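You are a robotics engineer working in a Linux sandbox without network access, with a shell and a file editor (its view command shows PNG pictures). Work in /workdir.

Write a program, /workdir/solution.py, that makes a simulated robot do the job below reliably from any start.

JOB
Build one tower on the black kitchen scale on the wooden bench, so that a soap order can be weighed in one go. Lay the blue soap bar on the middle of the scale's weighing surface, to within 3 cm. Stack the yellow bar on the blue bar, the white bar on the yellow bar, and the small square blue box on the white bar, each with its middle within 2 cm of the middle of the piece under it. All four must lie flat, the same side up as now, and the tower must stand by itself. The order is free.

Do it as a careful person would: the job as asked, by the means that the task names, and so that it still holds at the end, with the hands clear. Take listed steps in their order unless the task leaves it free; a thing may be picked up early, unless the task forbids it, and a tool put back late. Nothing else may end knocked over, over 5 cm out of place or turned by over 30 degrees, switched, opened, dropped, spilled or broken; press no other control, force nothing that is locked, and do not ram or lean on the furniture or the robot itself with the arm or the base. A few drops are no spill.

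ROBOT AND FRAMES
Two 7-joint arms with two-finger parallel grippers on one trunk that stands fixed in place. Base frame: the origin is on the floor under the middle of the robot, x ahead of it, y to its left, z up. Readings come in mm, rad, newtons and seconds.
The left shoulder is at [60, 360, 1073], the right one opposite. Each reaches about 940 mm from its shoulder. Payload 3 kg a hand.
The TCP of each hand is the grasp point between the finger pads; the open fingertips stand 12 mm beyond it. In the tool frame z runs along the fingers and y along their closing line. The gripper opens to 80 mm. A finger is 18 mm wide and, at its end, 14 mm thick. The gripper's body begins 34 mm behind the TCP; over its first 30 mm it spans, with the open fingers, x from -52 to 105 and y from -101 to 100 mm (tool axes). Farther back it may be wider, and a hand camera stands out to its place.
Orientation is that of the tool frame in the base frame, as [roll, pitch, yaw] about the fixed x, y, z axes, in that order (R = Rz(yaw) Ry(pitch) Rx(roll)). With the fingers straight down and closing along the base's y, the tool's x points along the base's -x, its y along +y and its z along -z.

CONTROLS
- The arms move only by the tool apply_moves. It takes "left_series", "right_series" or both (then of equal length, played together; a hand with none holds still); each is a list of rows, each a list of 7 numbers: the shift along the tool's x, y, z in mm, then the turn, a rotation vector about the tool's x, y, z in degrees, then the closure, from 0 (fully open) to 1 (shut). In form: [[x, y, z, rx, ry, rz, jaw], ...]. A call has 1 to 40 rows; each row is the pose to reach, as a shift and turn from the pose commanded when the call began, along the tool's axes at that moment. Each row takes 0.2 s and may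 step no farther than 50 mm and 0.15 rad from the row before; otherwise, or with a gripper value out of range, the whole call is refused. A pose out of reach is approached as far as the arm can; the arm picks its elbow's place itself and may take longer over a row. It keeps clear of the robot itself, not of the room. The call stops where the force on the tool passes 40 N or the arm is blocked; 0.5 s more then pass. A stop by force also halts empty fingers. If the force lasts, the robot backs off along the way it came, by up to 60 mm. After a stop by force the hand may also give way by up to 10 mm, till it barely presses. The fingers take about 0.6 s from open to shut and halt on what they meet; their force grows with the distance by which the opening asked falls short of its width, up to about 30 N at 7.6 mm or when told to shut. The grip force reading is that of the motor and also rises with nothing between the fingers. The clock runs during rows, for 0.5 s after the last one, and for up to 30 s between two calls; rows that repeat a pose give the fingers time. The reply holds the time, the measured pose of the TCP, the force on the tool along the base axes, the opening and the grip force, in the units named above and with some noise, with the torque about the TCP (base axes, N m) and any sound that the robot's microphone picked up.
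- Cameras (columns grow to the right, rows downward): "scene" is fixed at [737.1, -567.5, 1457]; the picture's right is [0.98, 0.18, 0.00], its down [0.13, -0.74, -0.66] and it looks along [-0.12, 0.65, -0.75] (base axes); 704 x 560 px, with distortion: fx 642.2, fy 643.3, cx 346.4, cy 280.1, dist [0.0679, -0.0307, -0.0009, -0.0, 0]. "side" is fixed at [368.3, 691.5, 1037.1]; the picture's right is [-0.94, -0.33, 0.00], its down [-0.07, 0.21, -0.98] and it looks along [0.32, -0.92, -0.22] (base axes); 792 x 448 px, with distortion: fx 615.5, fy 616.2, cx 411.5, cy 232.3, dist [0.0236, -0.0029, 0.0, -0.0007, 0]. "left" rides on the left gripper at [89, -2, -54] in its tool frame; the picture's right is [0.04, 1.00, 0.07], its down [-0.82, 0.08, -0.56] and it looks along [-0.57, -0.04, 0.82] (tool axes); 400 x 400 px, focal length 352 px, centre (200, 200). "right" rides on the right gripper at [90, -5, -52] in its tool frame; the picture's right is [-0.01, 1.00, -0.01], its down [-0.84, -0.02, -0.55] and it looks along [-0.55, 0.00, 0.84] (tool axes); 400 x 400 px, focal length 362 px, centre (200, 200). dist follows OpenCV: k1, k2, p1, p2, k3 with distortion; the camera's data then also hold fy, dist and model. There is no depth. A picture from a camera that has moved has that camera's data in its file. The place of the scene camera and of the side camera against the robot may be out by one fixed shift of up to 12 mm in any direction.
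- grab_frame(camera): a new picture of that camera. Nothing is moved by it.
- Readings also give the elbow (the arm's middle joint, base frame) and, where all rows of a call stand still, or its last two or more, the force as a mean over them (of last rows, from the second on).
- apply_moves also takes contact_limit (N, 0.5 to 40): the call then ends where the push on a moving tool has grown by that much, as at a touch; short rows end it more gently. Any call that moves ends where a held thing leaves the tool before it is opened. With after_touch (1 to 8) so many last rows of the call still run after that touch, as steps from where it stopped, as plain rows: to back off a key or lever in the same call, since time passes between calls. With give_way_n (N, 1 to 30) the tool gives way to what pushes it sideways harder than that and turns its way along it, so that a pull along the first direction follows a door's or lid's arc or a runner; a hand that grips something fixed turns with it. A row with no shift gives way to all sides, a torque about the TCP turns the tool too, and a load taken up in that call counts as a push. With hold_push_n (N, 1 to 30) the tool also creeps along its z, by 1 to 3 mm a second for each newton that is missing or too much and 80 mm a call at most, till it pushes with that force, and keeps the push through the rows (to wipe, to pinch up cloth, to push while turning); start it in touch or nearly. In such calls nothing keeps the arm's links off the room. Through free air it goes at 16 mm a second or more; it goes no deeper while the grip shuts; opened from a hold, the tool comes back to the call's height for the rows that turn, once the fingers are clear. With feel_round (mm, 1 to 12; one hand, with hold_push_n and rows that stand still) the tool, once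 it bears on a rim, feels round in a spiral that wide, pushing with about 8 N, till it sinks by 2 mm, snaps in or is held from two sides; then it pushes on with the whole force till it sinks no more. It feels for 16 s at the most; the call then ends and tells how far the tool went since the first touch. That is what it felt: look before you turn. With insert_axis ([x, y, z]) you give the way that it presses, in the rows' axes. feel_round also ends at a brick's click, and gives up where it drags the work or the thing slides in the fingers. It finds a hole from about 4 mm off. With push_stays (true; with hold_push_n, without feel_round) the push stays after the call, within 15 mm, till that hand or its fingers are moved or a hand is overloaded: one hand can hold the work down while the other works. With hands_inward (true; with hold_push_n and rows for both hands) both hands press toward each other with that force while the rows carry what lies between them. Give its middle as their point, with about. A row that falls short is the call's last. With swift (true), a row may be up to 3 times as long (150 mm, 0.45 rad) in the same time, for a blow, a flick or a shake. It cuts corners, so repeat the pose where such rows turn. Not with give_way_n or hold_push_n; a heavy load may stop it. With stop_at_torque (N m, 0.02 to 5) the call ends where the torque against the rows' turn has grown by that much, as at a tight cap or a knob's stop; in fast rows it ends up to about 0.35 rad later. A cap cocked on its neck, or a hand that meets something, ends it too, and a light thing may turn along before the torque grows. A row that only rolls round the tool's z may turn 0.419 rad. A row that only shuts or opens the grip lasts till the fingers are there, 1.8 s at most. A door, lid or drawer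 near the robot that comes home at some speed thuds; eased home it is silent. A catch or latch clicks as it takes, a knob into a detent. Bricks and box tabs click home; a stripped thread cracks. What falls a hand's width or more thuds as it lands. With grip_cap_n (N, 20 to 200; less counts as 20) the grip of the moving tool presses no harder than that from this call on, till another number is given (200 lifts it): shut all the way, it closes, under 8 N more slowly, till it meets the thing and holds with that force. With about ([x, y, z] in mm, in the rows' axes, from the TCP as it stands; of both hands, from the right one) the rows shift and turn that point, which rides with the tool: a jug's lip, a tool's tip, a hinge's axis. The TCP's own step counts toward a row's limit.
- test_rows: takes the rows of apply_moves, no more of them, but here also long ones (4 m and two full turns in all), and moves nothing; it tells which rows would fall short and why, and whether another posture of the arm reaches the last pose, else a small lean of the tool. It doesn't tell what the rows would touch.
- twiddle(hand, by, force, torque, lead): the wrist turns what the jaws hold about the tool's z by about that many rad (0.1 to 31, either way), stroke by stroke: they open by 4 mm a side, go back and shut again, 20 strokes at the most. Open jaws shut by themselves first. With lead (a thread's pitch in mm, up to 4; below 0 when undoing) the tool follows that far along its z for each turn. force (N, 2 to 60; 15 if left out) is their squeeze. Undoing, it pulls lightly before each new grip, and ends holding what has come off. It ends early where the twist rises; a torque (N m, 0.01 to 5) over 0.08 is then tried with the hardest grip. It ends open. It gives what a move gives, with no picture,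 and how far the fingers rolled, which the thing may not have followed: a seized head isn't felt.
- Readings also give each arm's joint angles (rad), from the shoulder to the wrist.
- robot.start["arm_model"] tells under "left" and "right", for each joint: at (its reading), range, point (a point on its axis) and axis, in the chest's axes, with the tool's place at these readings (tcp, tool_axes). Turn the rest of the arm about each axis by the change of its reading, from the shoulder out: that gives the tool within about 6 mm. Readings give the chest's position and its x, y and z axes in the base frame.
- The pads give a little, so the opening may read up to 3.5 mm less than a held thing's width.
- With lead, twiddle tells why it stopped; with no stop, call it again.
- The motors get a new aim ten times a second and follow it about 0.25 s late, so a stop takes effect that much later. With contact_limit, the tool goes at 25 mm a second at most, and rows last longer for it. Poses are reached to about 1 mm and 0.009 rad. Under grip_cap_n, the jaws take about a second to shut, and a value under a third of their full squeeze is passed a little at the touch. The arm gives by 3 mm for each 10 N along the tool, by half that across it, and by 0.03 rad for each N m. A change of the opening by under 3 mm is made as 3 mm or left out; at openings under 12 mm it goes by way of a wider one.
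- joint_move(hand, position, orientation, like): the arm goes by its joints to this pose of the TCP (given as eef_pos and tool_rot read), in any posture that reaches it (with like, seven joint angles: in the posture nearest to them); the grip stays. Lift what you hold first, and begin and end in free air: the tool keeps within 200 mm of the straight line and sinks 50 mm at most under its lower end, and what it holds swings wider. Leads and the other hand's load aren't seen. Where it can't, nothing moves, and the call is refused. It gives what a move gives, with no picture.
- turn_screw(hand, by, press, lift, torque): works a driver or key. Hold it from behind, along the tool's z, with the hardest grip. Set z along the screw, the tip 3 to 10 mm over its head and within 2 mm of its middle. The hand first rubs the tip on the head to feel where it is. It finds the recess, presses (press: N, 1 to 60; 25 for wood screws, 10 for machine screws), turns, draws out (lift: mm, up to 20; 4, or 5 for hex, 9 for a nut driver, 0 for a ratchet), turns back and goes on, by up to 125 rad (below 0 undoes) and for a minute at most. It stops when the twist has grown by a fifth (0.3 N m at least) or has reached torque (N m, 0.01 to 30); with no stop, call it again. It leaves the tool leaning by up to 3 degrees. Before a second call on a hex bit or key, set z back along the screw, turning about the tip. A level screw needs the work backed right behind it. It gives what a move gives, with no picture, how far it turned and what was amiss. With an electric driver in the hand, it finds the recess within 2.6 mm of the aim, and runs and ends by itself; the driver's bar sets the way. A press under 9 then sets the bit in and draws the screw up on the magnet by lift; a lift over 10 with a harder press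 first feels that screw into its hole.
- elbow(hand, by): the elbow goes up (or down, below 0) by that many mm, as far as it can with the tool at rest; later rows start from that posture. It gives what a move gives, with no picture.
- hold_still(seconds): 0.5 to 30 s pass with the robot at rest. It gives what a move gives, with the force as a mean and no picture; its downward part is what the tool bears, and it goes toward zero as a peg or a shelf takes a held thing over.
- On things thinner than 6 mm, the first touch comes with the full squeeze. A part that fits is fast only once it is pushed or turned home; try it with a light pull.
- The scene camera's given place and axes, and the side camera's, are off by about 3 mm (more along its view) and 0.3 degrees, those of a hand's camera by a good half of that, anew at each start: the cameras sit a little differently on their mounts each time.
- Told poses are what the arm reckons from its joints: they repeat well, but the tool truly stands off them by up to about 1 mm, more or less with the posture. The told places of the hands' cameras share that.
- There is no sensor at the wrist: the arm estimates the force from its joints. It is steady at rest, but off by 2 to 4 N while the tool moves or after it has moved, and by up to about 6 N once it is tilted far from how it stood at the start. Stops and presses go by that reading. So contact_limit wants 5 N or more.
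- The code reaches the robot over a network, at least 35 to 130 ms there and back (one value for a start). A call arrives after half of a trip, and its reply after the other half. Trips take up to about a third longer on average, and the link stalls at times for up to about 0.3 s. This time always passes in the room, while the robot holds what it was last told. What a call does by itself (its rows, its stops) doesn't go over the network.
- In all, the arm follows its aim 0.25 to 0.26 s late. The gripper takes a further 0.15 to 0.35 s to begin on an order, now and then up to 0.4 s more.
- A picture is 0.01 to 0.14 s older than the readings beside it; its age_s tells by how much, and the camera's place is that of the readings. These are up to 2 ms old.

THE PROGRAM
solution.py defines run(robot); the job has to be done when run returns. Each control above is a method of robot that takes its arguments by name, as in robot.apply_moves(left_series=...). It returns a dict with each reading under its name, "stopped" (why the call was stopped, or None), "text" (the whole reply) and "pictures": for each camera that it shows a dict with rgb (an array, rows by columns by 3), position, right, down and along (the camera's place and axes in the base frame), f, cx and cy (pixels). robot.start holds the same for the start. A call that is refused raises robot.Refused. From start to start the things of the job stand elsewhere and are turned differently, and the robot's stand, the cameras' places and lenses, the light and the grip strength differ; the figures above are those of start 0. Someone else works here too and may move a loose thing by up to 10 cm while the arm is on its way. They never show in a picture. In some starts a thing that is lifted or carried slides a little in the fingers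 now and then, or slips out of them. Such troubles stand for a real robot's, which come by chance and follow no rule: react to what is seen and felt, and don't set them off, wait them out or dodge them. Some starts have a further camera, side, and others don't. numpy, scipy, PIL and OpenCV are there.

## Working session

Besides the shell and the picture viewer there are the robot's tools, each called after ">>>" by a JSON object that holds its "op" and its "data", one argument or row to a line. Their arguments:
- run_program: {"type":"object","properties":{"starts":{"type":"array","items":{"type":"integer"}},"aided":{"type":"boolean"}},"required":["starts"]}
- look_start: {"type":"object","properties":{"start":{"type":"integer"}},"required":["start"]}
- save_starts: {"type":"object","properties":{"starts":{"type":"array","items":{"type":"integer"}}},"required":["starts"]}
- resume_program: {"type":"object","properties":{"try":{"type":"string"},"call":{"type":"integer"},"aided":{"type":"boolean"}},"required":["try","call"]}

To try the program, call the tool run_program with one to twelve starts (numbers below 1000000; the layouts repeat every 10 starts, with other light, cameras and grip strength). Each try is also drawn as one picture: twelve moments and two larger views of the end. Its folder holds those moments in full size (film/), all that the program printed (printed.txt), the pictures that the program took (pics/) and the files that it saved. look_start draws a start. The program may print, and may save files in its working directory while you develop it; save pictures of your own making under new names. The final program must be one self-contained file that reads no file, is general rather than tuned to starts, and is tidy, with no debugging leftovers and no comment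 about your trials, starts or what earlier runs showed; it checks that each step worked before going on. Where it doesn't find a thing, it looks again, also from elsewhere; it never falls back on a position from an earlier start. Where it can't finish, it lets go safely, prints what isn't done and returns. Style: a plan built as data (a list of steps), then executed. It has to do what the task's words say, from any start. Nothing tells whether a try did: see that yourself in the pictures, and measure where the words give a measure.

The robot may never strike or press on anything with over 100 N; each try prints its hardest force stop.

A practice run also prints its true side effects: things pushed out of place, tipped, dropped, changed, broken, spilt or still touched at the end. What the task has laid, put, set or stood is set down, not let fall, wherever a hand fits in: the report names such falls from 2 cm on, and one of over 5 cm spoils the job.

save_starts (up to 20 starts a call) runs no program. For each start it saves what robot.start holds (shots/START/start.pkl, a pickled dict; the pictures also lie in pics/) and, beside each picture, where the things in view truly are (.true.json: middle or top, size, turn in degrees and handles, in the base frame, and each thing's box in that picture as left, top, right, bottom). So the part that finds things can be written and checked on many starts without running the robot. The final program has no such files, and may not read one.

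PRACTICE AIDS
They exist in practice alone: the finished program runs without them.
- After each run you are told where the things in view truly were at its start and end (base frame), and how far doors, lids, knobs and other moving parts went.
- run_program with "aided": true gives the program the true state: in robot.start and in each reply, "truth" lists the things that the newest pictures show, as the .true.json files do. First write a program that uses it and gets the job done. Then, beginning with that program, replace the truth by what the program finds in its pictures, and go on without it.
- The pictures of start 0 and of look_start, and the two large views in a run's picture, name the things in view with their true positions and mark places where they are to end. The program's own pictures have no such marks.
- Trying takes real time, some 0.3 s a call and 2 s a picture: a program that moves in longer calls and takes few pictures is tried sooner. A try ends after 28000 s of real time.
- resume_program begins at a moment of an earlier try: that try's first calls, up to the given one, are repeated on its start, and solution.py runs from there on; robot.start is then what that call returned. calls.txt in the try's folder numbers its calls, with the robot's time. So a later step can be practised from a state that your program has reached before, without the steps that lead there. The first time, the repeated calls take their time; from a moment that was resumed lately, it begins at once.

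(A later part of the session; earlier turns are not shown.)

View /workdir/dev/z.png

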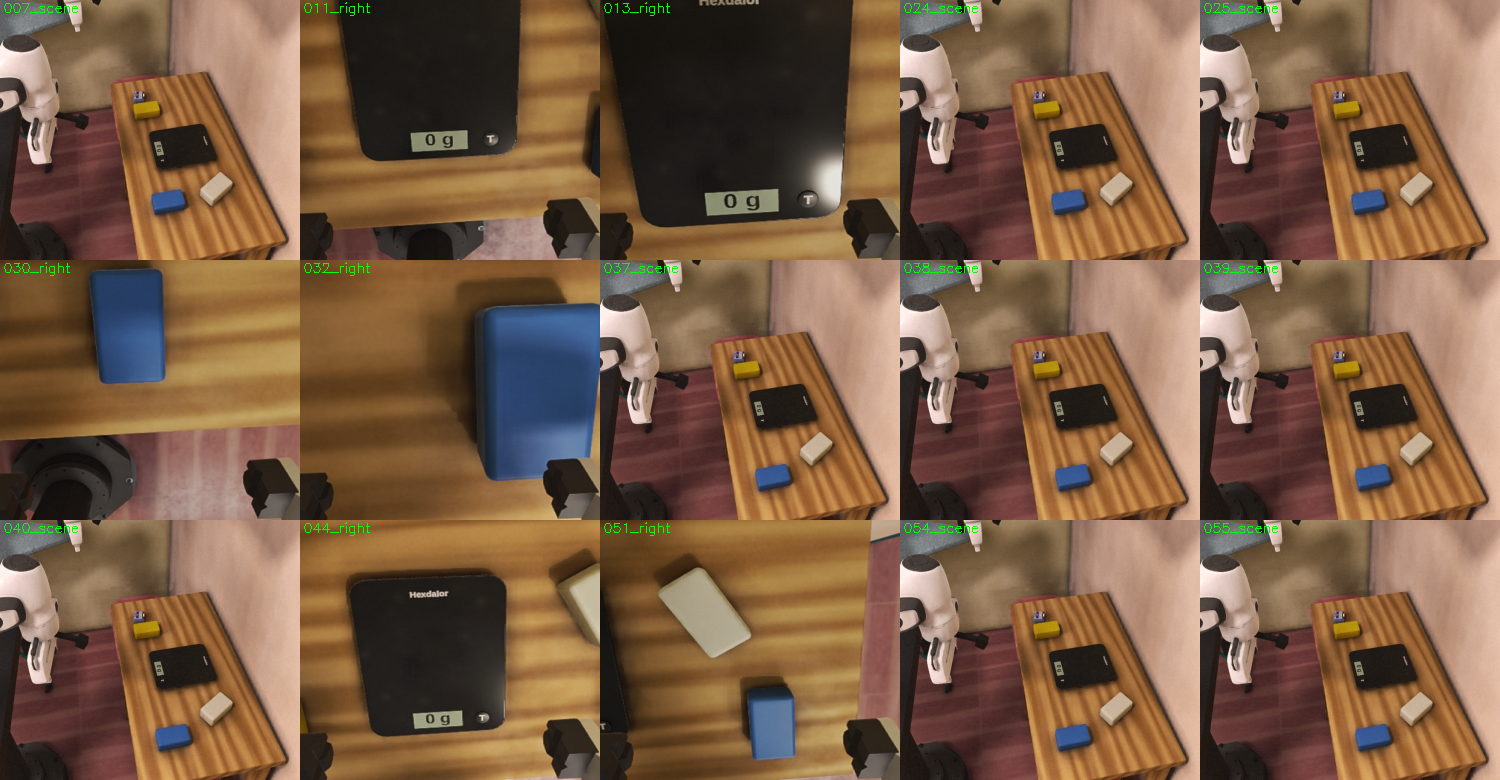

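```bash
cd /workdir && cat build.sh && cat src/a_head.py src/b_see.py
```

```text
#!/bin/bash
cd /workdir; cat src/a_head.py src/b_see.py src/c_arm.py src/d_plan.py src/e_job.py > dev/sol.py
cp dev/sol.py solution.py
[ -n "$1" ] && cat dev/footer.py >> solution.py
[ -n "$1" ] && [ "$1" != dev ] && cat dev/$1.py >> solution.py
python3 -c "import ast;ast.parse(open('solution.py').read())" && wc -l solution.py
"""Stack three soap bars and a small box into one tower on the kitchen scale.

Things are found by colour and located by fitting the outline of a rounded block to the pictures.
Each piece is checked before it is gripped, while it is held and after it has been set down.
Lengths are in mm and angles in degrees, in the robot's base frame.
"""
import itertools
from collections import Counter
from contextlib import suppress
from dataclasses import dataclass, replace
from functools import lru_cache, partial

import cv2
import numpy as np
from scipy import ndimage
from scipy.spatial.transform import Rotation

# ---------------------------------------------------------------------------- shapes


@dataclass(frozen=True)
class Kind:
    """What a thing is like. The size is nominal; the fit adjusts it to the pictures."""
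    label: str
    size: tuple
    rounding: tuple
    fill: float = 0.6
    grip_cap: float = 40.0
    printed: bool = False


KINDS = {
    "scale": Kind("kitchen scale", (220, 170, 18), (20, 20, 2)),
    "blue": Kind("blue bar", (100, 55, 36), (5, 5, 5)),
    "yellow": Kind("yellow bar", (100, 55, 36), (5, 5, 5)),
    "white": Kind("white bar", (100, 55, 36), (5, 5, 5)),
    "box": Kind("blue box", (45, 45, 20), (1, 1, 1), fill=0.25, grip_cap=20.0, printed=True),
}
UP = np.array([0.0, 0.0, 1.0])
SIGNS = np.array(list(itertools.product((-1.0, 1.0), repeat=3)))
OCTANT = np.array([d for d in itertools.product((0.0, 1.0), repeat=3) if any(d)])
OCTANT /= np.linalg.norm(OCTANT, axis=1, keepdims=True)


def turn(axis, degrees):
    """The rotation about the x, y or z axis."""
    return cv2.Rodrigues(np.eye(3)["xyz".index(axis)] * np.radians(degrees))[0]


def wrap(angle, period=360):
    return (angle + period / 2) % period - period / 2


def ramp(value, zero, one):
    return np.clip((value - zero) / (one - zero), 0, 1)


def grid(xs, ys, z=0.0):
    """Points on a level plane, as an array of len(xs) by len(ys) by 3."""
    x, y = np.meshgrid(xs, ys, indexing="ij")
    return np.stack([x, y, np.full(x.shape, float(z))], -1)


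@dataclass(frozen=True, eq=False)
class Block:
    """A thing's size and pose; the columns of rot are its length, width and height axes, as it lies now."""
    name: str
    size: np.ndarray
    centre: np.ndarray
    rot: np.ndarray

    @staticmethod
    def nominal(name, on_side, centre, rot):
        return Block(name, np.array(KINDS[name].size, float)[[0, 2, 1] if on_side else [0, 1, 2]], centre, rot)

    @property
    def yaw(self):
        return float(np.degrees(np.arctan2(self.rot[1, 0], self.rot[0, 0])))

    @property
    def leans(self):
        return self.rot[2, 2] < np.cos(np.radians(6))

    @property
    def on_side(self):
        return self.size[2] > self.size[1]

    @property
    def symmetry(self):
        return 90 if self.size[1] > 0.85 * self.size[0] else 180

    @property
    def height(self):
        return float(np.abs(self.rot[2]) @ self.size)

    @property
    def top(self):
        return self.centre[2] + self.height / 2

    @property
    def foot(self):
        return self.centre[2] - self.height / 2

    def local(self, points):
        return (points - self.centre) @ self.rot

    def world(self, points):
        return points @ self.rot.T + self.centre

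    def shifted(self, by):
        return replace(self, centre=self.centre + by)

    def turned(self, degrees):
        """The block turned about its own height axis."""
        return replace(self, rot=self.rot @ turn("z", degrees))

    def widened(self, by):
        return replace(self, size=self.size + (2 * by, 2 * by, 0))

    def apart(self, other):
        """The level distance between the two blocks' middles."""
        return float(np.linalg.norm((self.centre - other.centre)[:2]))

    def surface(self):
        """Points whose convex hull is the block with its edges rounded."""
        rounding = np.array(KINDS[self.name].rounding)
        corner = self.size / 2 - rounding + OCTANT * rounding
        return self.world((SIGNS[:, None] * corner).reshape(-1, 3))

    def filling(self, inset=0.0):
        """Points that fill the block, less a rim."""
        ticks = [np.linspace(-0.5, 0.5, int(extent / 16) + 2) * extent for extent in self.size - 2 * inset]
        return self.world(np.array(list(itertools.product(*ticks))))

    def gap(self, others, inset=0.0):
        """How far the block, less a rim, is from the nearest of the others; below 0 where they overlap."""
        points = self.filling(inset)
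        return min((other.distance(points).min() for other in others), default=np.inf)

    def distance(self, points):
        """How far the points are from the block; below 0 inside it."""
        out = np.abs(self.local(points)) - self.size / 2
        return np.linalg.norm(np.maximum(out, 0), axis=-1) + np.minimum(out.max(-1), 0)

    def covers(self, point, margin=0.0):
        """Whether the point lies over or under the block."""
        return self.distance(np.array([point[0], point[1], self.centre[2]])) < margin

    def hides(self, eye, points):
        """Which of the points are hidden behind the block from the eye."""
        start = self.local(eye)
        ray = self.local(points) - start
        ray = np.where(np.abs(ray) < 1e-9, 1e-9, ray)
        a, b = (-self.size / 2 - start) / ray, (self.size / 2 - start) / ray
        enter, leave = np.minimum(a, b).max(-1), np.maximum(a, b).min(-1)
        return (enter < leave) & (leave > 0) & (enter < 0.995)


# ---------------------------------------------------------------------------- seeing


def without_holes(image):
    """The ratings with small holes, such as the scale's display, filled in."""
    holes = ndimage.label(ndimage.binary_fill_holes(image > 0.5) & (image <= 0.5))[0]
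    small = np.bincount(holes.ravel()) < 0.03 * image.size
    return np.maximum(image, ndimage.binary_dilation(small[holes] & (holes > 0)))


class View:
    """One picture with its camera, and how much each pixel looks like each thing."""

    def __init__(self, picture, blockers=()):
        self.eye = np.array(picture["position"], float)
        self.axes = np.array([picture["right"], picture["down"], picture["along"]], float)
        self.focal = np.array([picture["f"], picture.get("fy", picture["f"])])
        self.middle = np.array([picture["cx"], picture["cy"]]) - 0.5
        self.dist = picture.get("dist", np.zeros(5))
        self.blockers = list(blockers)
        rgb = cv2.GaussianBlur(np.asarray(picture["rgb"], np.float32), (0, 0), 1.0)
        logs = np.log(rgb + 12)
        self.colour = np.dstack([logs[..., 1] - logs[..., 0], logs[..., 2] - logs[..., 1], rgb.max(-1)])
        self.maps, self.telling = {}, {}

    def rays(self, points):
        """The points' undistorted picture coordinates and their depths."""
        local = (points - self.eye) @ self.axes.T
        depth = np.maximum(local[..., 2:], 5.0)
        return local[..., :2] / depth, depth[..., 0]

    def project(self, points):
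        x, y = np.moveaxis(self.rays(points)[0], -1, 0)
        k1, k2, p1, p2, k3 = self.dist
        r = np.minimum(x * x + y * y, 1.0)
        gain = 1 + r * (k1 + r * (k2 + r * k3))
        bent = [x * gain + 2 * p1 * x * y + p2 * (r + 2 * x * x), y * gain + p1 * (r + 2 * y * y) + 2 * p2 * x * y]
        return np.stack(bent, -1) * self.focal + self.middle

    def sees(self, points, others=(), border=3):
        pixels = self.project(points)
        seen = ((pixels > border) & (pixels < np.array(self.colour.shape[1::-1]) - 1 - border)).all(-1)
        for block in (*self.blockers, *others):
            seen &= ~block.hides(self.eye, points)
        return seen

    @staticmethod
    def read(image, pixels):
        """The image's values at a two-dimensional array of pixel positions."""
        return cv2.remap(image, pixels.astype(np.float32), None, cv2.INTER_LINEAR, borderMode=cv2.BORDER_REPLICATE)

    def colours_at(self, points, others):
        """The colours at those points of a grid that can be seen."""
        return self.read(self.colour, self.project(points))[self.sees(points, others)]

    def wood_colour(self, bench_points, others):
        """The bench's typical colour in this picture, or None if too little of it shows."""
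        colours = self.colours_at(bench_points, others)
        green, blue, level = colours.T
        colours = colours[(green < -0.1) & (blue < -0.25) & (blue > -1.15) & (level > 35)]
        if len(colours) < 60:
            return None
        wood = np.median(colours, 0)
        for radius in (0.25, 0.15):
            near = np.linalg.norm(colours[:, :2] - wood[:2], axis=1) < radius
            wood = np.median(colours[near], 0) if near.any() else wood
        return wood

    def classify(self, wood, things):
        """Rate the pixels from 0 to 1 for each thing, by their colour against that of the wood."""
        green, blue, level = np.moveaxis(self.colour, -1, 0)
        paler = green - wood[0] + blue - wood[1]
        light = level / wood[2]
        violet = blue - 0.5 * np.minimum(green, 0)
        # In warm light the box's sides are grey: still cooler than the wood or the white bar.
        warm = wood[1] + 0.2
        for bar in (thing for thing in things if thing.name == "white"):
            top = bar.world(grid(np.linspace(-0.4, 0.4, 15), np.linspace(-0.35, 0.35, 9), 0.5) * bar.size)
            colours = self.colours_at(top, [thing for thing in things if thing is not bar])
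            if len(colours) > 10:
                warm = max(warm, np.median(colours[:, 1]))
        bluish = ramp(blue - warm, 0.08, 0.2) * ramp(green - blue, 0.16, 0.06)
        dark_red = ramp(blue - wood[1] - 1.3 * (green - wood[0]), 0.12, 0.28) * ramp(green - wood[0], 0.12, 0.04)
        colourless = ramp(violet, 0.22, 0.12) * ramp(green, 0.25, 0.12)
        maps = {
            "wood": ramp(np.hypot(green - wood[0], blue - wood[1]), 0.24, 0.14) * ramp(light, 0.25, 0.4),
            "scale": without_holes(ramp(light, 0.62, 0.38) * ramp(paler, 0.12, 0.3) * ramp(green + blue, 0.35, 0.15)),
            "blue": ramp(green + 0.5 * blue, 0.02, 0.26),
            "yellow": ramp(wood[1] - blue + 0.5 * (green - wood[0]), 0.07, 0.3) * ramp(green - wood[0], -0.4, -0.25),
            "white": ramp(paler, 0.1, 0.32) * colourless * ramp(light, 0.4, 0.6),
            "box": np.maximum(bluish * np.maximum(ramp(light, 0.3, 0.5), ramp(np.hypot(green, blue), 0.1, 0.18)),
                              dark_red * ramp(light, 0.9, 0.7)),
        }
        self.maps = {name: image.astype(np.float32) for name, image in maps.items()}
        # The box is printed in dark red and light blue; only the blue tells it from other things.
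        light_blue = maps["box"] * ramp(violet, -0.03, 0.06) * ramp(green, -0.22, -0.1) * ramp(light, 0.3, 0.55)
        self.telling = dict(self.maps, box=light_blue.astype(np.float32))
        return self

    def outline(self, block, others):
        """Visible points round the block's silhouette, their outward normals, and the visible share."""
        surface = block.surface()
        flat = self.rays(surface)[0]
        hull = cv2.convexHull(flat.astype(np.float32), returnPoints=False).ravel()
        loop = np.append(hull, hull[0])
        run = np.append(0, np.cumsum(np.linalg.norm(np.diff(surface[loop], axis=0), axis=1)))
        at = (np.arange(120) + 0.5) * run[-1] / 120
        points = np.stack([np.interp(at, run, column) for column in surface[loop].T], -1)
        along = np.diff(flat[loop], axis=0)[np.searchsorted(run, at) - 1]
        normals = along[:, ::-1] * (1, -1) / (np.linalg.norm(along, axis=1, keepdims=True) + 1e-12)
        normals *= np.sign(((self.rays(points)[0] - flat.mean(0)) * normals).sum(-1, keepdims=True))
        seen = self.sees(points, others)
        return points[seen], normals[seen], seen.mean()

    def edges(self, name, points, normals, reach):
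        """How many pixels out along each normal the thing's colour ends, and how clearly."""
        pixels = self.project(points)
        span = int(np.clip(reach * self.focal[0] / np.median(self.rays(points)[1]), 3, 70))
        width = 3 if span < 10 else 5
        steps = np.arange(-span - width, span + width + 1)
        lines = pixels[:, None] + normals[:, None] * steps[:, None]
        sums = np.pad(np.cumsum(self.read(self.maps[name], lines), axis=1), ((0, 0), (1, 0)))
        i = np.arange(width, width + 2 * span + 1)
        inside, outside = (sums[:, i] - sums[:, i - width]) / width, (sums[:, i + width + 1] - sums[:, i + 1]) / width
        colours = self.read(self.colour, lines)
        colours[..., 2] = 0.6 * np.log(colours[..., 2] + 12)
        change = np.linalg.norm(colours[:, i + 1] - colours[:, i - 1], axis=-1)
        # A sharp change of colour counts too, unless the thing's colour goes on beyond it.
        grain = np.percentile(change, 25)
        clarity = inside - outside + 0.5 * ramp(change, 0.015 + grain, 0.08 + 2 * grain) * (1 - outside)
        best = np.argmax(clarity * (1 - 0.25 * (steps[i] / span) ** 2), axis=1)
        near = (change ** 2 + 1e-9) * (np.abs(steps[i] - steps[i][best, None]) <= 2)
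        return near @ steps[i] / near.sum(1), clarity[np.arange(len(best)), best]

    def match(self, block, others):
        """How well the picture bears the block out, from 0 to 1, and how much of its outline shows."""
        points, normals, share = self.outline(block, others)
        if len(points) < 12:
            return 0.0, share
        offset, clarity = self.edges(block.name, points, normals, 3)
        slack = np.maximum(1.8, 1.5 * self.focal[0] / self.rays(points)[1])
        support = np.mean((np.abs(offset) < slack) & (clarity > 0.25))
        inner = block.centre + (points - block.centre) * np.array([0.9, 0.7, 0.45])[:, None, None]
        fill = self.read(self.telling[block.name], self.project(inner))[self.sees(inner, others)]
        full = KINDS[block.name].fill
        return float(support * ramp(fill.mean(), full / 3, full)) if len(fill) else 0.0, share

    def shows_print(self, block, others):
        """Whether the block's upper face is printed or plain; None if that is not clear."""
        ticks = np.linspace(-0.3, 0.3, 15)
        hues = self.colours_at(block.world(grid(ticks, ticks, 0.5) * block.size), others)[:, :2].sum(1)
        if len(hues) < 180:
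            return None
        spread = np.percentile(hues, 80) - np.percentile(hues, 10)
        return None if 0.2 < spread < 0.6 else bool(spread > 0.4)

    def bench_around(self, block, others):
        """The share of the block's surroundings that is bench, scale or another known thing."""
        points, normals, _ = self.outline(block, others)
        if not len(points):
            return 0.0
        ring = points + 12 * normals @ self.axes[:2]
        ground = self.maps["wood"] if block.name == "scale" else np.maximum(self.maps["wood"], self.maps["scale"])
        known = np.zeros(len(ring), bool)
        for other in others:
            known |= other.hides(self.eye, self.eye + 2 * (ring - self.eye))
        return float(np.maximum(self.read(ground, self.project(ring[None]))[0], known).mean())


@dataclass(frozen=True)
class Freedom:
    """How far a fit may take a block from its first guess: shifts, turns and shares of its size."""
    shift: tuple
    turn: tuple
    size: float = 0.0


SLIDING = Freedom((100, 100, 0), (0, 0, 60))
SIZING = Freedom((100, 100, 0), (0, 0, 60), 0.02)
FLOATING = Freedom((100, 100, 40), (0, 0, 60))
LEANING = Freedom((100, 100, 30), (25, 25, 60))
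GOOD_MATCH, FOUND_MATCH, FAIR_MATCH = 0.75, 0.55, 0.4


def fit(block, views, others=(), freedom=SLIDING, reaches=(14, 14, 9, 6, 3, 3)):
    """Move the block till its outline lies on the edges in the views. Returns it and its match."""
    spread = np.concatenate([freedom.shift, np.radians(freedom.turn), np.full(2, freedom.size)])
    moved = np.zeros(8)
    for reach in reaches:
        slopes, offsets, weights = [], [], []
        for view in views:
            points, normals, _ = view.outline(block, others)
            if len(points) < 12:
                continue
            offset, clarity = view.edges(block.name, points, normals, reach)
            flat, depth = view.rays(points)
            pull = normals @ view.axes[:2] - (normals * flat).sum(-1, keepdims=True) * view.axes[2]
            pull *= (view.focal[0] / depth)[:, None]
            growth = (pull @ block.rot * block.local(points))[:, :2]
            slopes.append(np.hstack([pull, np.cross(points - block.centre, pull), growth]) * spread)
            offsets.append(offset)
            weights.append(0.15 * ramp(clarity, 0.15, 0.6))
        if not slopes:
            return block, 0.0
        slopes, offsets, weights = np.vstack(slopes), np.concatenate(offsets), np.concatenate(weights)
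        step, left = np.zeros(8), np.zeros(len(offsets))
        for _ in range(5):
            usual = max(1.0, 1.5 * float(np.median(np.abs(left))))
            weighted = slopes.T * weights / (1 + (left / usual) ** 2)
            step = np.linalg.solve(weighted @ slopes + np.eye(8), weighted @ offsets - moved)
            left = offsets - slopes @ step
        moved += step
        step = step * spread
        block = replace(block, centre=block.centre + step[:3], rot=cv2.Rodrigues(step[3:6])[0] @ block.rot,
                        size=block.size * np.exp([*step[6:], 0]))
    rated = [view.match(block, others) for view in views]
    match = min((match * ramp(share, 0.05, 0.25) for match, share in rated if share > 0), default=0.0)
    return block, float(match * ramp(np.abs(moved * spread)[6:].max(), 0.16, 0.09))


def polish(block, views, others, freedom):
    """Like fit, but where the result is doubtful it also tries from guesses a little to each side."""
    best = fit(block, views, others, freedom)
    if best[1] < 0.85:
        # A dark front face may be missed, which puts the block too far from the eye.
        to_eye = (views[0].eye - block.centre) * (1, 1, 0) / (views[0].eye[2] - block.centre[2])
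        for nudge in (block.height / 2 * to_eye, *(10 * best[0].rot.T[:2]), *(-10 * best[0].rot.T[:2])):
            guess = replace(block, centre=best[0].centre + nudge * (1, 1, 0), rot=best[0].rot)
            best = max(best, fit(guess, views, others, freedom, (5, 4, 3, 3)), key=lambda f: f[1])
    return best


def fit_leaning(block, view, others, level):
    """Like fit, for a block that may lean and has its lowest edge at the level."""
    def settled(block):
        ray = block.centre - view.eye
        return block.shifted(ray * (level - block.foot) / ray[2])

    block = fit(settled(block), [view], others, LEANING, reaches=(20, 14, 9, 6, 3, 3))[0]
    if not block.leans:
        block = replace(block, rot=turn("z", block.yaw))
    block, match = fit(settled(block), [view], others, reaches=(6, 3, 3))
    return block, match * (block.rot[2, 2] > 0.65)


def recognise(block, view, others):
    """The block itself if the view bears it out or cannot show it, a copy if it has moved a little, else None."""
    play = max(7.0, 0.055 * block.size[0])
    near, staying = fit(block, [view], others, reaches=(7, 5, 3, 3))
    staying *= near.apart(block) < play
    if staying >= 0.9 or view.outline(block, others)[2] < 0.25:
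        return block
    moved, match = fit(block, [view], others, reaches=(35, 30, 20, 12, 6, 3))
    if moved.apart(block) >= play and match >= max(GOOD_MATCH, staying + 0.15):
        return moved
    return block if staying >= FAIR_MATCH else None


def blobs(view, name, size, others, support, level):
    """The places over the support, at this level, where the picture shows most of a thing's colour, best first."""
    cell = 4.0
    xs, ys = (np.arange(-extent, extent, cell) for extent in support.size[:2] / 2 + 100)
    plane = support.world(grid(xs, ys, level - support.centre[2]))
    top = (view.read(view.telling[name], view.project(plane)) * view.sees(plane, others)).astype(np.float32)
    sigma = np.sqrt(size[0] * size[1]) / 3.5 / cell
    inner, outer = (cv2.GaussianBlur(top, (0, 0), s, borderType=cv2.BORDER_CONSTANT) for s in (sigma, 2.5 * sigma))
    response = inner - outer
    peaks = (response == cv2.dilate(response, np.ones((9, 9)))) & (response > 0.08)
    return [place for place in plane[peaks][np.argsort(-response[peaks])] if support.covers(place, 20)]


def fits_at(place, name, view, others, level, freedom):
    """Fits for a thing seen at the place, resting at the level: flat, then on its side, then leaning."""
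    upright = []
    for on_side in (False, True):
        guess = Block.nominal(name, on_side, place, np.eye(3))
        guess = guess.shifted((level - guess.foot) * UP)
        rough = [fit(guess.turned(yaw), [view], others, reaches=(25, 18, 12, 6))
                 for yaw in range(0, guess.symmetry, 30)]
        block, match = polish(max(rough, key=lambda f: f[1])[0], [view], others, freedom)
        yield block, match
        upright.append(block)
        if name == "scale":
            return
    for block, (axis, angle) in itertools.product(upright, (("x", 25), ("x", -25), ("y", 18), ("y", -18))):
        if block.gap(others) < 30:
            yield fit_leaning(replace(block, rot=block.rot @ turn(axis, angle)), view, others, level)


def search(name, view, others, support, freedom=SLIDING):
    """Look for a thing that rests on the support. Yields the ways that it could lie there, with their matches."""
    size = np.array(KINDS[name].size, float)
    props = [other for other in others if other.top > support.top + 4]
    for place in blobs(view, name, size, others, support, support.top + size[2] / 2)[:4]:
        for block, match in fits_at(place, name, view, others, support.top, freedom):
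            rests = block.gap(props) < 10 if block.leans else support.covers(block.centre, 6)
            if match > 0 and rests and block.gap(others, inset=8) > 0:
                match *= ramp(view.outline(block, others)[2], 0.25, 0.7)
                match *= np.interp(view.bench_around(block, others), (0.05, 0.35, 0.8), (0, 0.7, 1))
                yield block, float(match)
                if match >= 0.9:
                    break


def face_display(scale, views, others):
    """The scale with its length axis pointing from the pale display towards the weighing surface."""
    patch = grid(np.linspace(0.33, 0.40, 6), np.linspace(-0.12, 0.12, 12), 0.5) * scale.size
    lead = 0.0
    for view in views:
        back, front = (view.colours_at(scale.world(patch * (end, 1, 1)), others)[:, 2] for end in (-1, 1))
        if min(len(back), len(front)) > 20:
            lead += np.log((np.median(back) + 12) / (np.median(front) + 12))
    towards = lead if lead else scale.rot[0, 0]
    return scale if towards > 0 else scale.turned(180)


def find_bench(view, scale, area):
    """The part of the bench top that lies in the area: it ends at the first long, sharp edge behind the scale."""
    middle = np.array([*scale.centre[:2], scale.foot])

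    def edge(rot):
        out = np.arange(np.abs(rot[:, 0] @ scale.rot) @ scale.size / 2 + 40, 400, 2.0)
        points = middle + grid(out, np.linspace(-280, 280, 50)) @ rot.T
        colours = view.read(view.colour, view.project(points))
        colours[..., 2] = 0.4 * np.log(colours[..., 2] + 12)
        change = np.linalg.norm(colours[4:] - colours[:-4], axis=-1)
        seen = view.sees(points[2:-2])
        strength = np.array([np.percentile(c[s], 35) if s.sum() > 15 else 0.0 for c, s in zip(change, seen)])
        if strength.max() < 0.09:
            return 0.0, out[-1]
        first = int(np.argmax(strength >= 0.09))
        peak = first + int(np.argmax(strength[first:first + 4]))
        return strength[peak], out[peak + 2]

    rot = max((turn("z", yaw) for yaw in sorted(range(-12, 13), key=abs)), key=lambda rot: edge(rot)[0])
    far, near = edge(rot)[1], middle[0] - area.centre[0] + area.size[0] / 2
    size = np.array([far + near, *area.size[1:]])
    return Block("bench", size, middle + rot @ [(far - near) / 2, 0, -size[2] / 2], rot)
```

```bash
cd /workdir && cat src/e_job.py
```

```text
# ---------------------------------------------------------------------------- the job

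# The weighing surface leaves out the display, so its middle lies off the scale's by this share of the length.
PAN_OFFSET = 0.082
SCENE_ERROR = 14


@dataclass
class History:
    """What has happened to a piece."""
    located: Block = None           # how a hand's camera last saw it
    doubted: bool = False           # the scene camera has not borne that out
    has_fallen: bool = False
    laid: bool = False              # it was set down when it last left the hand
    left_at: np.ndarray = None      # where the hand was then
    top_then: np.ndarray = None     # which way its top side faced then
    print_up: bool = None           # whether its top side is the printed one
    upside_down: bool = False

    def top_side(self, piece):
        return piece.rot[:, 1] if piece.on_side else piece.rot[:, 2] * (-1 if self.upside_down else 1)

    def facing_top(self, piece):
        """The piece on its side, with its width axis towards its top side: it has rolled away from the hand."""
        if self.left_at is None:
            return piece
        facing = 200 * self.top_then + self.top_then[2] * (piece.centre - self.left_at)
        return piece if facing @ piece.rot[:, 1] > 0 else piece.turned(180)

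    def note_print(self, print_up):
        if self.print_up is None:
            self.print_up = print_up
        elif print_up is not None and self.has_fallen:
            self.upside_down = print_up != self.print_up


class Job:
    """What is known of the things, and the steps that act on them. A step that is already done does nothing."""

    def __init__(self, robot):
        self.robot, self.body = robot, Body(robot)
        self.things, self.bench = {}, WORK_AREA
        self.history = {name: History() for name in KINDS}
        self.measured = False
        self.wood = {}                      # the bench's colour in each camera
        self.scene_shift = np.zeros(3)      # the correction of the scene camera's place
        self.shown = {}                     # where the scene camera first showed each known block
        self.mistaken = []                  # finds that a closer look did not bear out
        self.failures = Counter()           # how often each manner of handling a piece has failed
        self.way_back = {}                  # for each hand, how to put back what it holds

    # -------------------------------------------------- what is known

    def others(self, name):
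        return [thing for thing in self.things.values() if thing.name != name]

    def middle(self, name):
        """The point on a thing's top where the next piece belongs."""
        thing = self.things[name]
        return thing.world(thing.size * (PAN_OFFSET if name == "scale" else 0, 0, 0.5))

    def offset(self, name, base):
        """How far the piece is from the middle of its base; infinite unless it lies flat on it, right side up."""
        if name not in self.things or base not in self.things:
            return np.inf
        piece, middle = self.things[name], self.middle(base)
        if piece.leans or piece.on_side or self.history[name].upside_down or abs(piece.foot - middle[2]) > 4:
            return np.inf
        return float(np.linalg.norm((piece.centre - middle)[:2]))

    def lying_on(self, name):
        """The pieces that rest on or lean against the thing's top, highest first."""
        thing = self.things[name]
        above = [other for other in self.others(name)
                 if other.top > thing.top + 5 and thing.covers(other.centre, other.size[1] / 2 - 5)]
        return sorted(above, key=lambda other: -other.top)

    def tallest(self, name=None):
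        return max(block.top for block in (self.bench, *self.others(name)))

    def obstacles(self, name, hand, room):
        """What the hand has to keep clear of: other things, the bench, what stands behind it and the other hand."""
        wall = replace(self.bench, size=np.array([400.0, 2000, 2000]),
                       centre=self.bench.world(np.array([self.bench.size[0] / 2 + 200, 0, 0])))
        parked = self.body.arms[HANDS[1 - HANDS.index(hand)]].ready
        other_hand = parked.outside(Block("hand", np.array([200.0, 230, 300]), np.array([35.0, 0, -130]), np.eye(3)))
        return [self.bench, wall, other_hand, *(thing.widened(room) for thing in self.others(name))]

    # -------------------------------------------------- looking

    def look(self, camera):
        """A new picture, with the hands as things that may block the view."""
        picture = self.robot.grab_frame(camera=camera)["pictures"][camera]
        if camera in HANDS:
            pose, reach = self.body.pose(camera), self.body.gap(camera) / 2 + 14
            fingers = [Block("hand", np.array([24.0, 32, 52]), np.array([0, y, -11]), np.eye(3))
                       for y in (-reach, reach)]
            view = View(picture, map(pose.outside, fingers))
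        else:
            view = View(picture, [block for hand, arm in self.body.arms.items()
                                  for block in arm.blocks(self.body.joints(hand), self.body.gap(hand))])
            view.eye += self.scene_shift
        middle = self.things["scale"].centre if "scale" in self.things else self.bench.centre
        points = grid(middle[0] + np.arange(-170, 171, 8), middle[1] + np.arange(-330, 331, 8), self.bench.top)
        wood = view.wood_colour(points, [thing.widened(5) for thing in self.things.values()])
        if wood is not None:
            self.wood[camera] = wood
        if not self.wood:
            raise Setback("the bench was not found")
        return view.classify(self.wood.get(camera, next(iter(self.wood.values()))), list(self.things.values()))

    def follow(self, thing, view, others):
        """Like recognise, but against the scene camera's first sight of the thing, so that its errors cancel."""
        if thing not in self.shown:
            near, match = max((fit(thing, [view], others, reaches=(reach, 6, 3, 3)) for reach in (8, 14)),
                              key=lambda f: f[1] * (f[0].apart(thing) < SCENE_ERROR))
            if match >= FAIR_MATCH and near.apart(thing) < SCENE_ERROR:
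                self.shown[thing] = near
        shown = self.shown.get(thing, thing)
        seen = recognise(shown, view, others)
        if seen is shown:
            return thing
        return seen and seen.shifted(thing.centre - shown.centre)

    def confirm(self, view):
        """Keep or correct the things that the view shows or that bear an unmoved one, and forget the others.

        What a hand's camera has located is given up only after another look from near by.
        """
        steady = []
        for name, thing in sorted(self.things.items(), key=lambda item: -item[1].top):
            seen = self.follow(thing, view, self.others(name))
            bears = any(other.foot > thing.top - 4 and thing.covers(other.centre) for other in steady)
            self.history[name].doubted |= seen is not thing
            if seen is thing or bears and not seen or thing is self.history[name].located and self.look_closer(name):
                steady.append(self.things[name])
            elif seen:
                self.things[name] = seen
            else:
                del self.things[name]

    def find(self, name, view, mistaken=()):
        """The likeliest way that the piece lies in the view, or None, and its rating."""
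        others, best = self.others(name), (None, 0.0)
        for support in (self.bench, *others):
            for piece, match in search(name, view, others, support):
                oddities = (support is not self.bench) + int(piece.on_side) + 1.5 * piece.leans
                wrong = any(other.name == name and other.apart(piece) < 15 for other in mistaken)
                if match >= FOUND_MATCH and match * 0.9 ** oddities > best[1] and not wrong:
                    best = piece, match * 0.9 ** oddities
        return best

    def find_missing(self, view, mistaken=()):
        """Search the view for each thing whose place is not known, leaving out finds that proved mistaken."""
        if "scale" not in self.things:
            found = search("scale", view, self.others("scale"), self.bench, SLIDING if self.measured else FLOATING)
            scale, match = max(found, key=lambda f: f[1], default=(None, 0))
            if match < FAIR_MATCH:
                return
            self.things["scale"] = face_display(scale, [view], self.others("scale"))
            if not self.measured:
                self.bench = find_bench(view, scale, WORK_AREA)
        for name in [name for name in KINDS if name not in self.things]:
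            piece = self.find(name, view, mistaken)[0]
            if piece:
                self.things[name] = piece

    def park(self):
        for hand in HANDS:
            self.body.park(hand, self.tallest() + 60)

    def start_route(self, routes):
        """Choose the easiest of the routes and bring its arm into the posture for it; None if there is none."""
        route = easiest(routes, self.body.arms, [self.bench, *self.things.values()])
        if route:
            self.body.take_posture(route.hand, route.posture)
        return route

    def hover(self, point, distances):
        """Start the easiest route that brings a hand to these distances from the point; None if there is none."""
        routes = look_routes(self.body.arms, point, distances)
        return self.start_route(route for route in routes
                                if hand_is_clear(route.way, FULL_OPENING, self.obstacles("scale", route.hand, 6)))

    def look_closer(self, name):
        """Locate a piece from near by. Returns False if it is covered or no hand gets there."""
        route = not self.lying_on(name) and self.hover(self.things[name].centre, [HIGH_LOOK + 20])
        if route:
            self.body.go(route.hand, route.way[0])
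            self.locate(name, route.hand, 20)
            self.park()
        return bool(route)

    def sweep(self):
        """Search the bench with the hands' cameras till every thing is found."""
        middle = self.things["scale"].centre if "scale" in self.things else self.bench.centre
        for along, across in itertools.product((130, 0), (0, -220, 220)):
            if len(self.things) == len(KINDS):
                return
            route = self.hover(np.array([middle[0] + along, middle[1] + across, self.bench.top]), [270])
            if route:
                self.body.go(route.hand, route.way[0])
                self.find_missing(self.look(route.hand))
                self.park()

    def survey(self):
        """Find every thing with the scene camera, or else with the hands' cameras, which also check what has moved."""
        self.park()
        view = self.look("scene")
        self.confirm(view)
        self.find_missing(view, self.mistaken)
        self.sweep()
        missing = [kind.label for name, kind in KINDS.items() if name not in self.things]
        if missing:
            self.mistaken.clear()
            raise Setback("not found: " + ", ".join(missing))
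        for name, history in self.history.items():
            if history.located not in (None, self.things[name]):
                self.look_closer(name)

    def measure_scale(self):
        """Locate the scale from near by, feel for its top, and correct the scene camera so that it agrees."""
        if self.measured:
            return
        rough = self.things["scale"]
        route = self.hover(self.middle("scale"), [250, 160, 15])
        if not route:
            raise Setback("the scale is out of reach")
        hand, views = route.hand, []
        for pose in route.way[:2]:
            self.body.go(hand, pose)
            views.append(self.look(hand))
        scale, match = fit(rough, views, self.others("scale"), FLOATING, reaches=(30, 25, 18, 12, 6, 3, 3))
        if match < FAIR_MATCH:
            raise Setback("the scale is not where it was seen")
        self.things["scale"] = face_display(scale, views, self.others("scale"))

        tips = Pose.touching(self.middle("scale"), route.way[2].rot)
        self.body.set_opening(hand, 0)
        self.body.go(hand, tips.shifted(18 * UP))
        if not self.body.feel(hand, tips.shifted(-18 * UP), step=1):
            raise Setback("the scale's top was not felt")
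        higher = self.body.pose(hand).at[2] - tips.at[2]
        self.park()

        scale = fit(self.things["scale"].shifted(higher * UP), views, self.others("scale"), SIZING)[0]
        shown, match = fit(scale, [self.look("scene")], self.others("scale"), reaches=(30, 25, 18, 12, 6, 3))
        if match >= FAIR_MATCH:
            self.scene_shift = scale.centre - shown.centre
        self.things, self.bench, self.measured = {"scale": scale}, self.bench.shifted(scale.centre - rough.centre), True
        self.survey()

    def locate(self, name, hand, within):
        """Refine the piece's place with the hand's camera; it has to be this near to where it is thought to be."""
        view, others, known = self.look(hand), self.others(name), self.things.pop(name)
        guess = Block.nominal(name, known.on_side, known.centre, known.rot)
        if known.leans:
            piece, match = fit_leaning(guess, view, others, known.foot)
        else:
            piece, match = polish(guess, [view], others, SIZING)
        rival, rating = self.find(name, view) if match < GOOD_MATCH else (None, 0.0)
        if match >= max(FOUND_MATCH, rating - 0.1):
            self.things[name] = self.history[name].located = piece
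            if KINDS[name].printed and not piece.on_side:
                self.history[name].note_print(view.shows_print(piece, others))
            if piece.apart(known) <= within and np.abs(piece.rot - known.rot).max() < 0.25:
                return piece
        elif rating >= FOUND_MATCH:
            self.things[name] = self.history[name].located = rival
        else:
            self.mistaken.append(known)
        raise Setback(f"the {KINDS[name].label} is not where it was expected")

    def check_unmoved(self, name, load):
        """Make sure that the scene camera does not show the thing elsewhere; the load's shadow may hide it."""
        thing, view = self.things[name], self.look("scene")
        view.blockers.append(load)
        seen = self.follow(thing, view, self.others(name)) or self.find(name, view)[0]
        if seen and seen.apart(thing) > SCENE_ERROR:
            self.history[name].doubted = True
            raise Setback(f"the {KINDS[name].label} seems to have been moved")

    # -------------------------------------------------- handling

    def approach(self, name, route):
        """Come near the piece, looking at it on the way. Returns the pose in which the hand meets it."""
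        hand, piece = route.hand, self.things[name]
        held = route.way[1].inside(piece)
        self.failures[route.manner] += 1
        self.body.set_opening(hand, route.opening)
        for distance, within in ((HIGH_LOOK, 20), (LOW_LOOK, 8)):
            self.body.go(hand, Pose.holding(held, piece).back(distance))
            piece = self.locate(name, hand, within)
        aim = Pose.holding(held, piece)
        self.body.go(hand, aim.back(LOW_LOOK - 10))
        return aim

    def pick(self, name, route):
        """Come down on the piece and grip it. Returns it in the tool's frame and as it lay."""
        hand, aim = route.hand, self.approach(name, route)
        piece, kind = self.things.pop(name), KINDS[name]
        if self.body.feel(hand, aim, step=4, force=7) or not self.body.is_at(hand, aim):
            raise Setback(f"the fingers did not get round the {kind.label}")
        if not self.body.grip(hand, piece.size[1], kind.grip_cap):
            self.body.set_opening(hand, route.opening)
            raise Setback(f"the grip on the {kind.label} failed")
        return aim.inside(piece), piece

    def set_down(self, hand, put, opening):
        """Lower the hand towards the pose till the held piece bears on something, and let go."""
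        self.body.go(hand, put.at_height(self.body.pose(hand).at[2]))
        if not (self.body.feel(hand, put.shifted(7 * UP), step=3) or self.body.feel(hand, put.shifted(-12 * UP))):
            raise Setback("nothing was felt under the piece")
        self.body.set_opening(hand, opening)
        self.body.go(hand, self.body.pose(hand).back(RETREAT), 12)

    def carry(self, name, places, base=None):
        """Bring the piece to the best of the places. Returns whether one hand could do that at all."""
        route = self.start_route(transfer_routes(
            self.body.arms, self.things[name], places, partial(self.obstacles, name),
            self.tallest(name) + CARRY_CLEARANCE, self.failures))
        if not route:
            return False
        hand, over, put = route.hand, *route.way[3:5]
        held, origin = self.pick(name, route)
        lifted, history = self.body.pose(hand).at_height(over.at[2]), self.history[name]
        self.way_back[hand] = held, origin, lifted
        history.laid = history.doubted = False
        try:
            self.body.go(hand, lifted, 15)
            self.body.go(hand, over, 20)
            if base and not self.history[base].doubted:
                self.check_unmoved(base, over.outside(held))
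            self.set_down(hand, put, route.opening)
            history.laid = True
        finally:
            pose = self.body.pose(hand)
            history.left_at, history.top_then = pose.at, history.top_side(pose.outside(held))
            history.has_fallen |= not history.laid
        self.failures[route.manner] -= 1
        if not put.outside(held).leans:
            self.things[name] = put.outside(held)
            self.locate(name, hand, 15)
        return True

    def drag(self, name, spots):
        """Draw a piece that cannot be gripped towards a free spot. Returns whether one hand could do that at all."""
        piece, scale, shifts = self.things[name], self.things["scale"], []
        keys = replace(scale, size=scale.size * (0.2, 1, 1), centre=scale.world(scale.size * (-0.4, 0, 1)))
        along, across, _ = scale.local(piece.centre)
        sideways = [scale.world(np.array([along, np.copysign(200, across), 0]))] if abs(across) < 150 else []
        for spot in sorted(spots, key=lambda spot: np.linalg.norm(spot - piece.centre)) + sideways:
            shift = (spot - piece.centre) * (1, 1, 0)
            shift *= min(1.0, DRAG_LENGTH / np.linalg.norm(shift))
            passed = [piece.shifted(share * shift) for share in (0.3, 0.6, 1)]
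            if all(block.gap([keys, *self.others(name)], inset=3) > 0 for block in passed):
                shifts.append(shift)
        route = self.start_route(drag_routes(
            self.body.arms, piece, shifts[:3], partial(self.obstacles, name), self.failures))
        if not route:
            return False
        hand, aim = route.hand, self.approach(name, route)
        if not (self.body.feel(hand, aim.back(8), step=3) or self.body.feel(hand, aim.back(-12))):
            raise Setback(f"the {KINDS[name].label} was not felt")
        del self.things[name]
        self.body.move(hand, self.body.pose(hand).shifted(route.way[2].at - route.way[1].at), 4, hold_push_n=8)
        return True

    def free_hands(self):
        """Put back whatever is still held after a setback, and bring the hands out of the way."""
        for hand in filter(self.body.holds, HANDS):
            held, origin, lifted = self.way_back[hand]
            if np.linalg.norm((self.body.pose(hand).at - lifted.at)[:2]) > 10:
                self.body.move(hand, self.body.pose(hand).at_height(lifted.at[2]), 15)
                self.body.move(hand, lifted, 20)
            lowest = Pose.holding(held, origin.shifted((self.bench.top - origin.foot) * UP))
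            self.set_down(hand, lowest, min(FULL_OPENING, held.size[1] + 16))
        self.park()

    def free_spots(self):
        """Points on the bench beside the scale where the scene camera shows bare wood."""
        view, scale = self.look("scene"), self.things["scale"]
        rot = turn("z", wrap(scale.yaw, 180))
        spots = scale.centre + grid((-120, -40), (-250, -180, 180, 250), -scale.size[2] / 2) @ rot.T
        patch = grid(np.arange(-65, 66, 5), np.arange(-55, 56, 5)) @ rot.T
        return [spot for spot in spots.reshape(-1, 3)
                if view.read(view.maps["wood"], view.project(spot + patch)).mean() > 0.85]

    def places_aside(self, piece, spots):
        """The places at the spots. A piece with the wrong side up is tipped past its edge there, if possible."""
        yaw, places = wrap(self.things["scale"].yaw, 180), []
        for spot, about in itertools.product(spots, (0, 180)):
            crowding = sum(max(0.0, 170 - np.linalg.norm(spot - other.centre)) for other in self.others(piece.name))
            cost = spot[0] / 8 + abs(spot[1] - piece.centre[1]) / 16 + crowding / 4 + about / 9
            places.append(Place(cost, spot, yaw + about))
        balance = np.degrees(np.arctan2(piece.size[1], piece.size[2]))
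        if piece.on_side:
            tips = [{"roll": balance + 5}]
        else:
            tips = [{"pitch": way * (balance + 10)} for way in (-1, 1) if self.history[piece.name].upside_down]
        return [replace(place, cost=place.cost - 200, **tip) for place in places for tip in tips] + places

    def put_aside(self, name, spared=("scale",)):
        """Bring the piece to a free spot of the bench; if need be, first clear away neighbours that are not spared."""
        piece, spots = self.things[name], self.free_spots()
        if piece.on_side:
            piece = self.things[name] = self.history[name].facing_top(piece)
            self.history[name].upside_down = False
        if self.carry(name, self.places_aside(piece, spots)) or not piece.on_side and self.drag(name, spots):
            self.survey()
            return
        near = [other for other in self.others(name) if other.name not in spared and other.apart(piece) < 200]
        if not near:
            self.mistaken.append(self.things.pop(name))
            raise Setback(f"no way was found to move the {KINDS[name].label}")
        highest = max(near, key=lambda other: other.top).name
        self.put_aside(highest, (*spared, name))
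        self.put_aside(name, (*spared, highest))

    def right_pieces(self):
        """Turn back a piece that has fallen on its side or upside down."""
        for piece in sorted(self.things.values(), key=lambda thing: -thing.top):
            if piece.on_side or self.history[piece.name].upside_down:
                self.put_aside((*self.lying_on(piece.name), piece)[0].name)
                raise Setback(f"the {KINDS[piece.name].label} had the wrong side up")

    def stack(self, name, base, tolerance):
        """Lay the piece on the middle of the base, well within the tolerance."""
        if self.offset(name, base) < tolerance / 2 and self.history[name].laid:
            return
        yaw = wrap(self.things[base].yaw, 180)
        places = [Place(abs(skew) / 2, self.middle(base), yaw + skew) for skew in (0, 15, -15, 30, -30, 50, -50, 180)]
        in_the_way = [piece.name for below in (name, base) for piece in self.lying_on(below) if piece.name != name]
        if in_the_way or not self.carry(name, places, base):
            first = (*in_the_way, name)[0]
            self.put_aside(first)
            raise Setback(f"the {KINDS[first].label} had to be moved aside first")
        self.survey()
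        if self.offset(name, base) >= tolerance / 2:
            raise Setback(f"the {KINDS[name].label} does not lie well")

    def check_tower(self, layers):
        """With the hands clear, make sure that the tower stands by itself."""
        self.body.call(self.robot.hold_still, seconds=1.0)
        self.survey()
        if any(self.offset(*layer[:2]) >= layer[2] / 2 for layer in layers):
            raise Setback("the tower has shifted")


@dataclass(frozen=True)
class Step:
    action: callable
    arguments: tuple = ()


# Each piece, what it lies on, and how far from the middle of that it may be.
LAYERS = (("blue", "scale", 30), ("yellow", "blue", 20), ("white", "yellow", 20), ("box", "white", 20))
PLAN = [
    Step(Job.free_hands),
    Step(Job.survey),
    Step(Job.measure_scale),
    Step(Job.right_pieces),
    *(Step(Job.stack, layer) for layer in LAYERS),
    Step(Job.check_tower, (LAYERS,)),
]
ROUNDS = 40


def run(robot):
    """Carry out the plan; after a setback go through it again, which takes stock and skips what is done."""
    job = Job(robot)
    for _ in range(ROUNDS):
        try:
            for step in PLAN:
                step.action(job, *step.arguments)
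            break
        except Setback as setback:
            print(f"Setback: {setback}.")
    else:
        with suppress(Setback):
            job.free_hands()
    for name, base, tolerance in LAYERS:
        offset = job.offset(name, base)
        if offset < tolerance:
            print(f"The {KINDS[name].label} lies {offset:.0f} mm from its place on the {KINDS[base].label}.")
        else:
            print(f"Not done: the {KINDS[name].label} is not in its place on the {KINDS[base].label}.")
```

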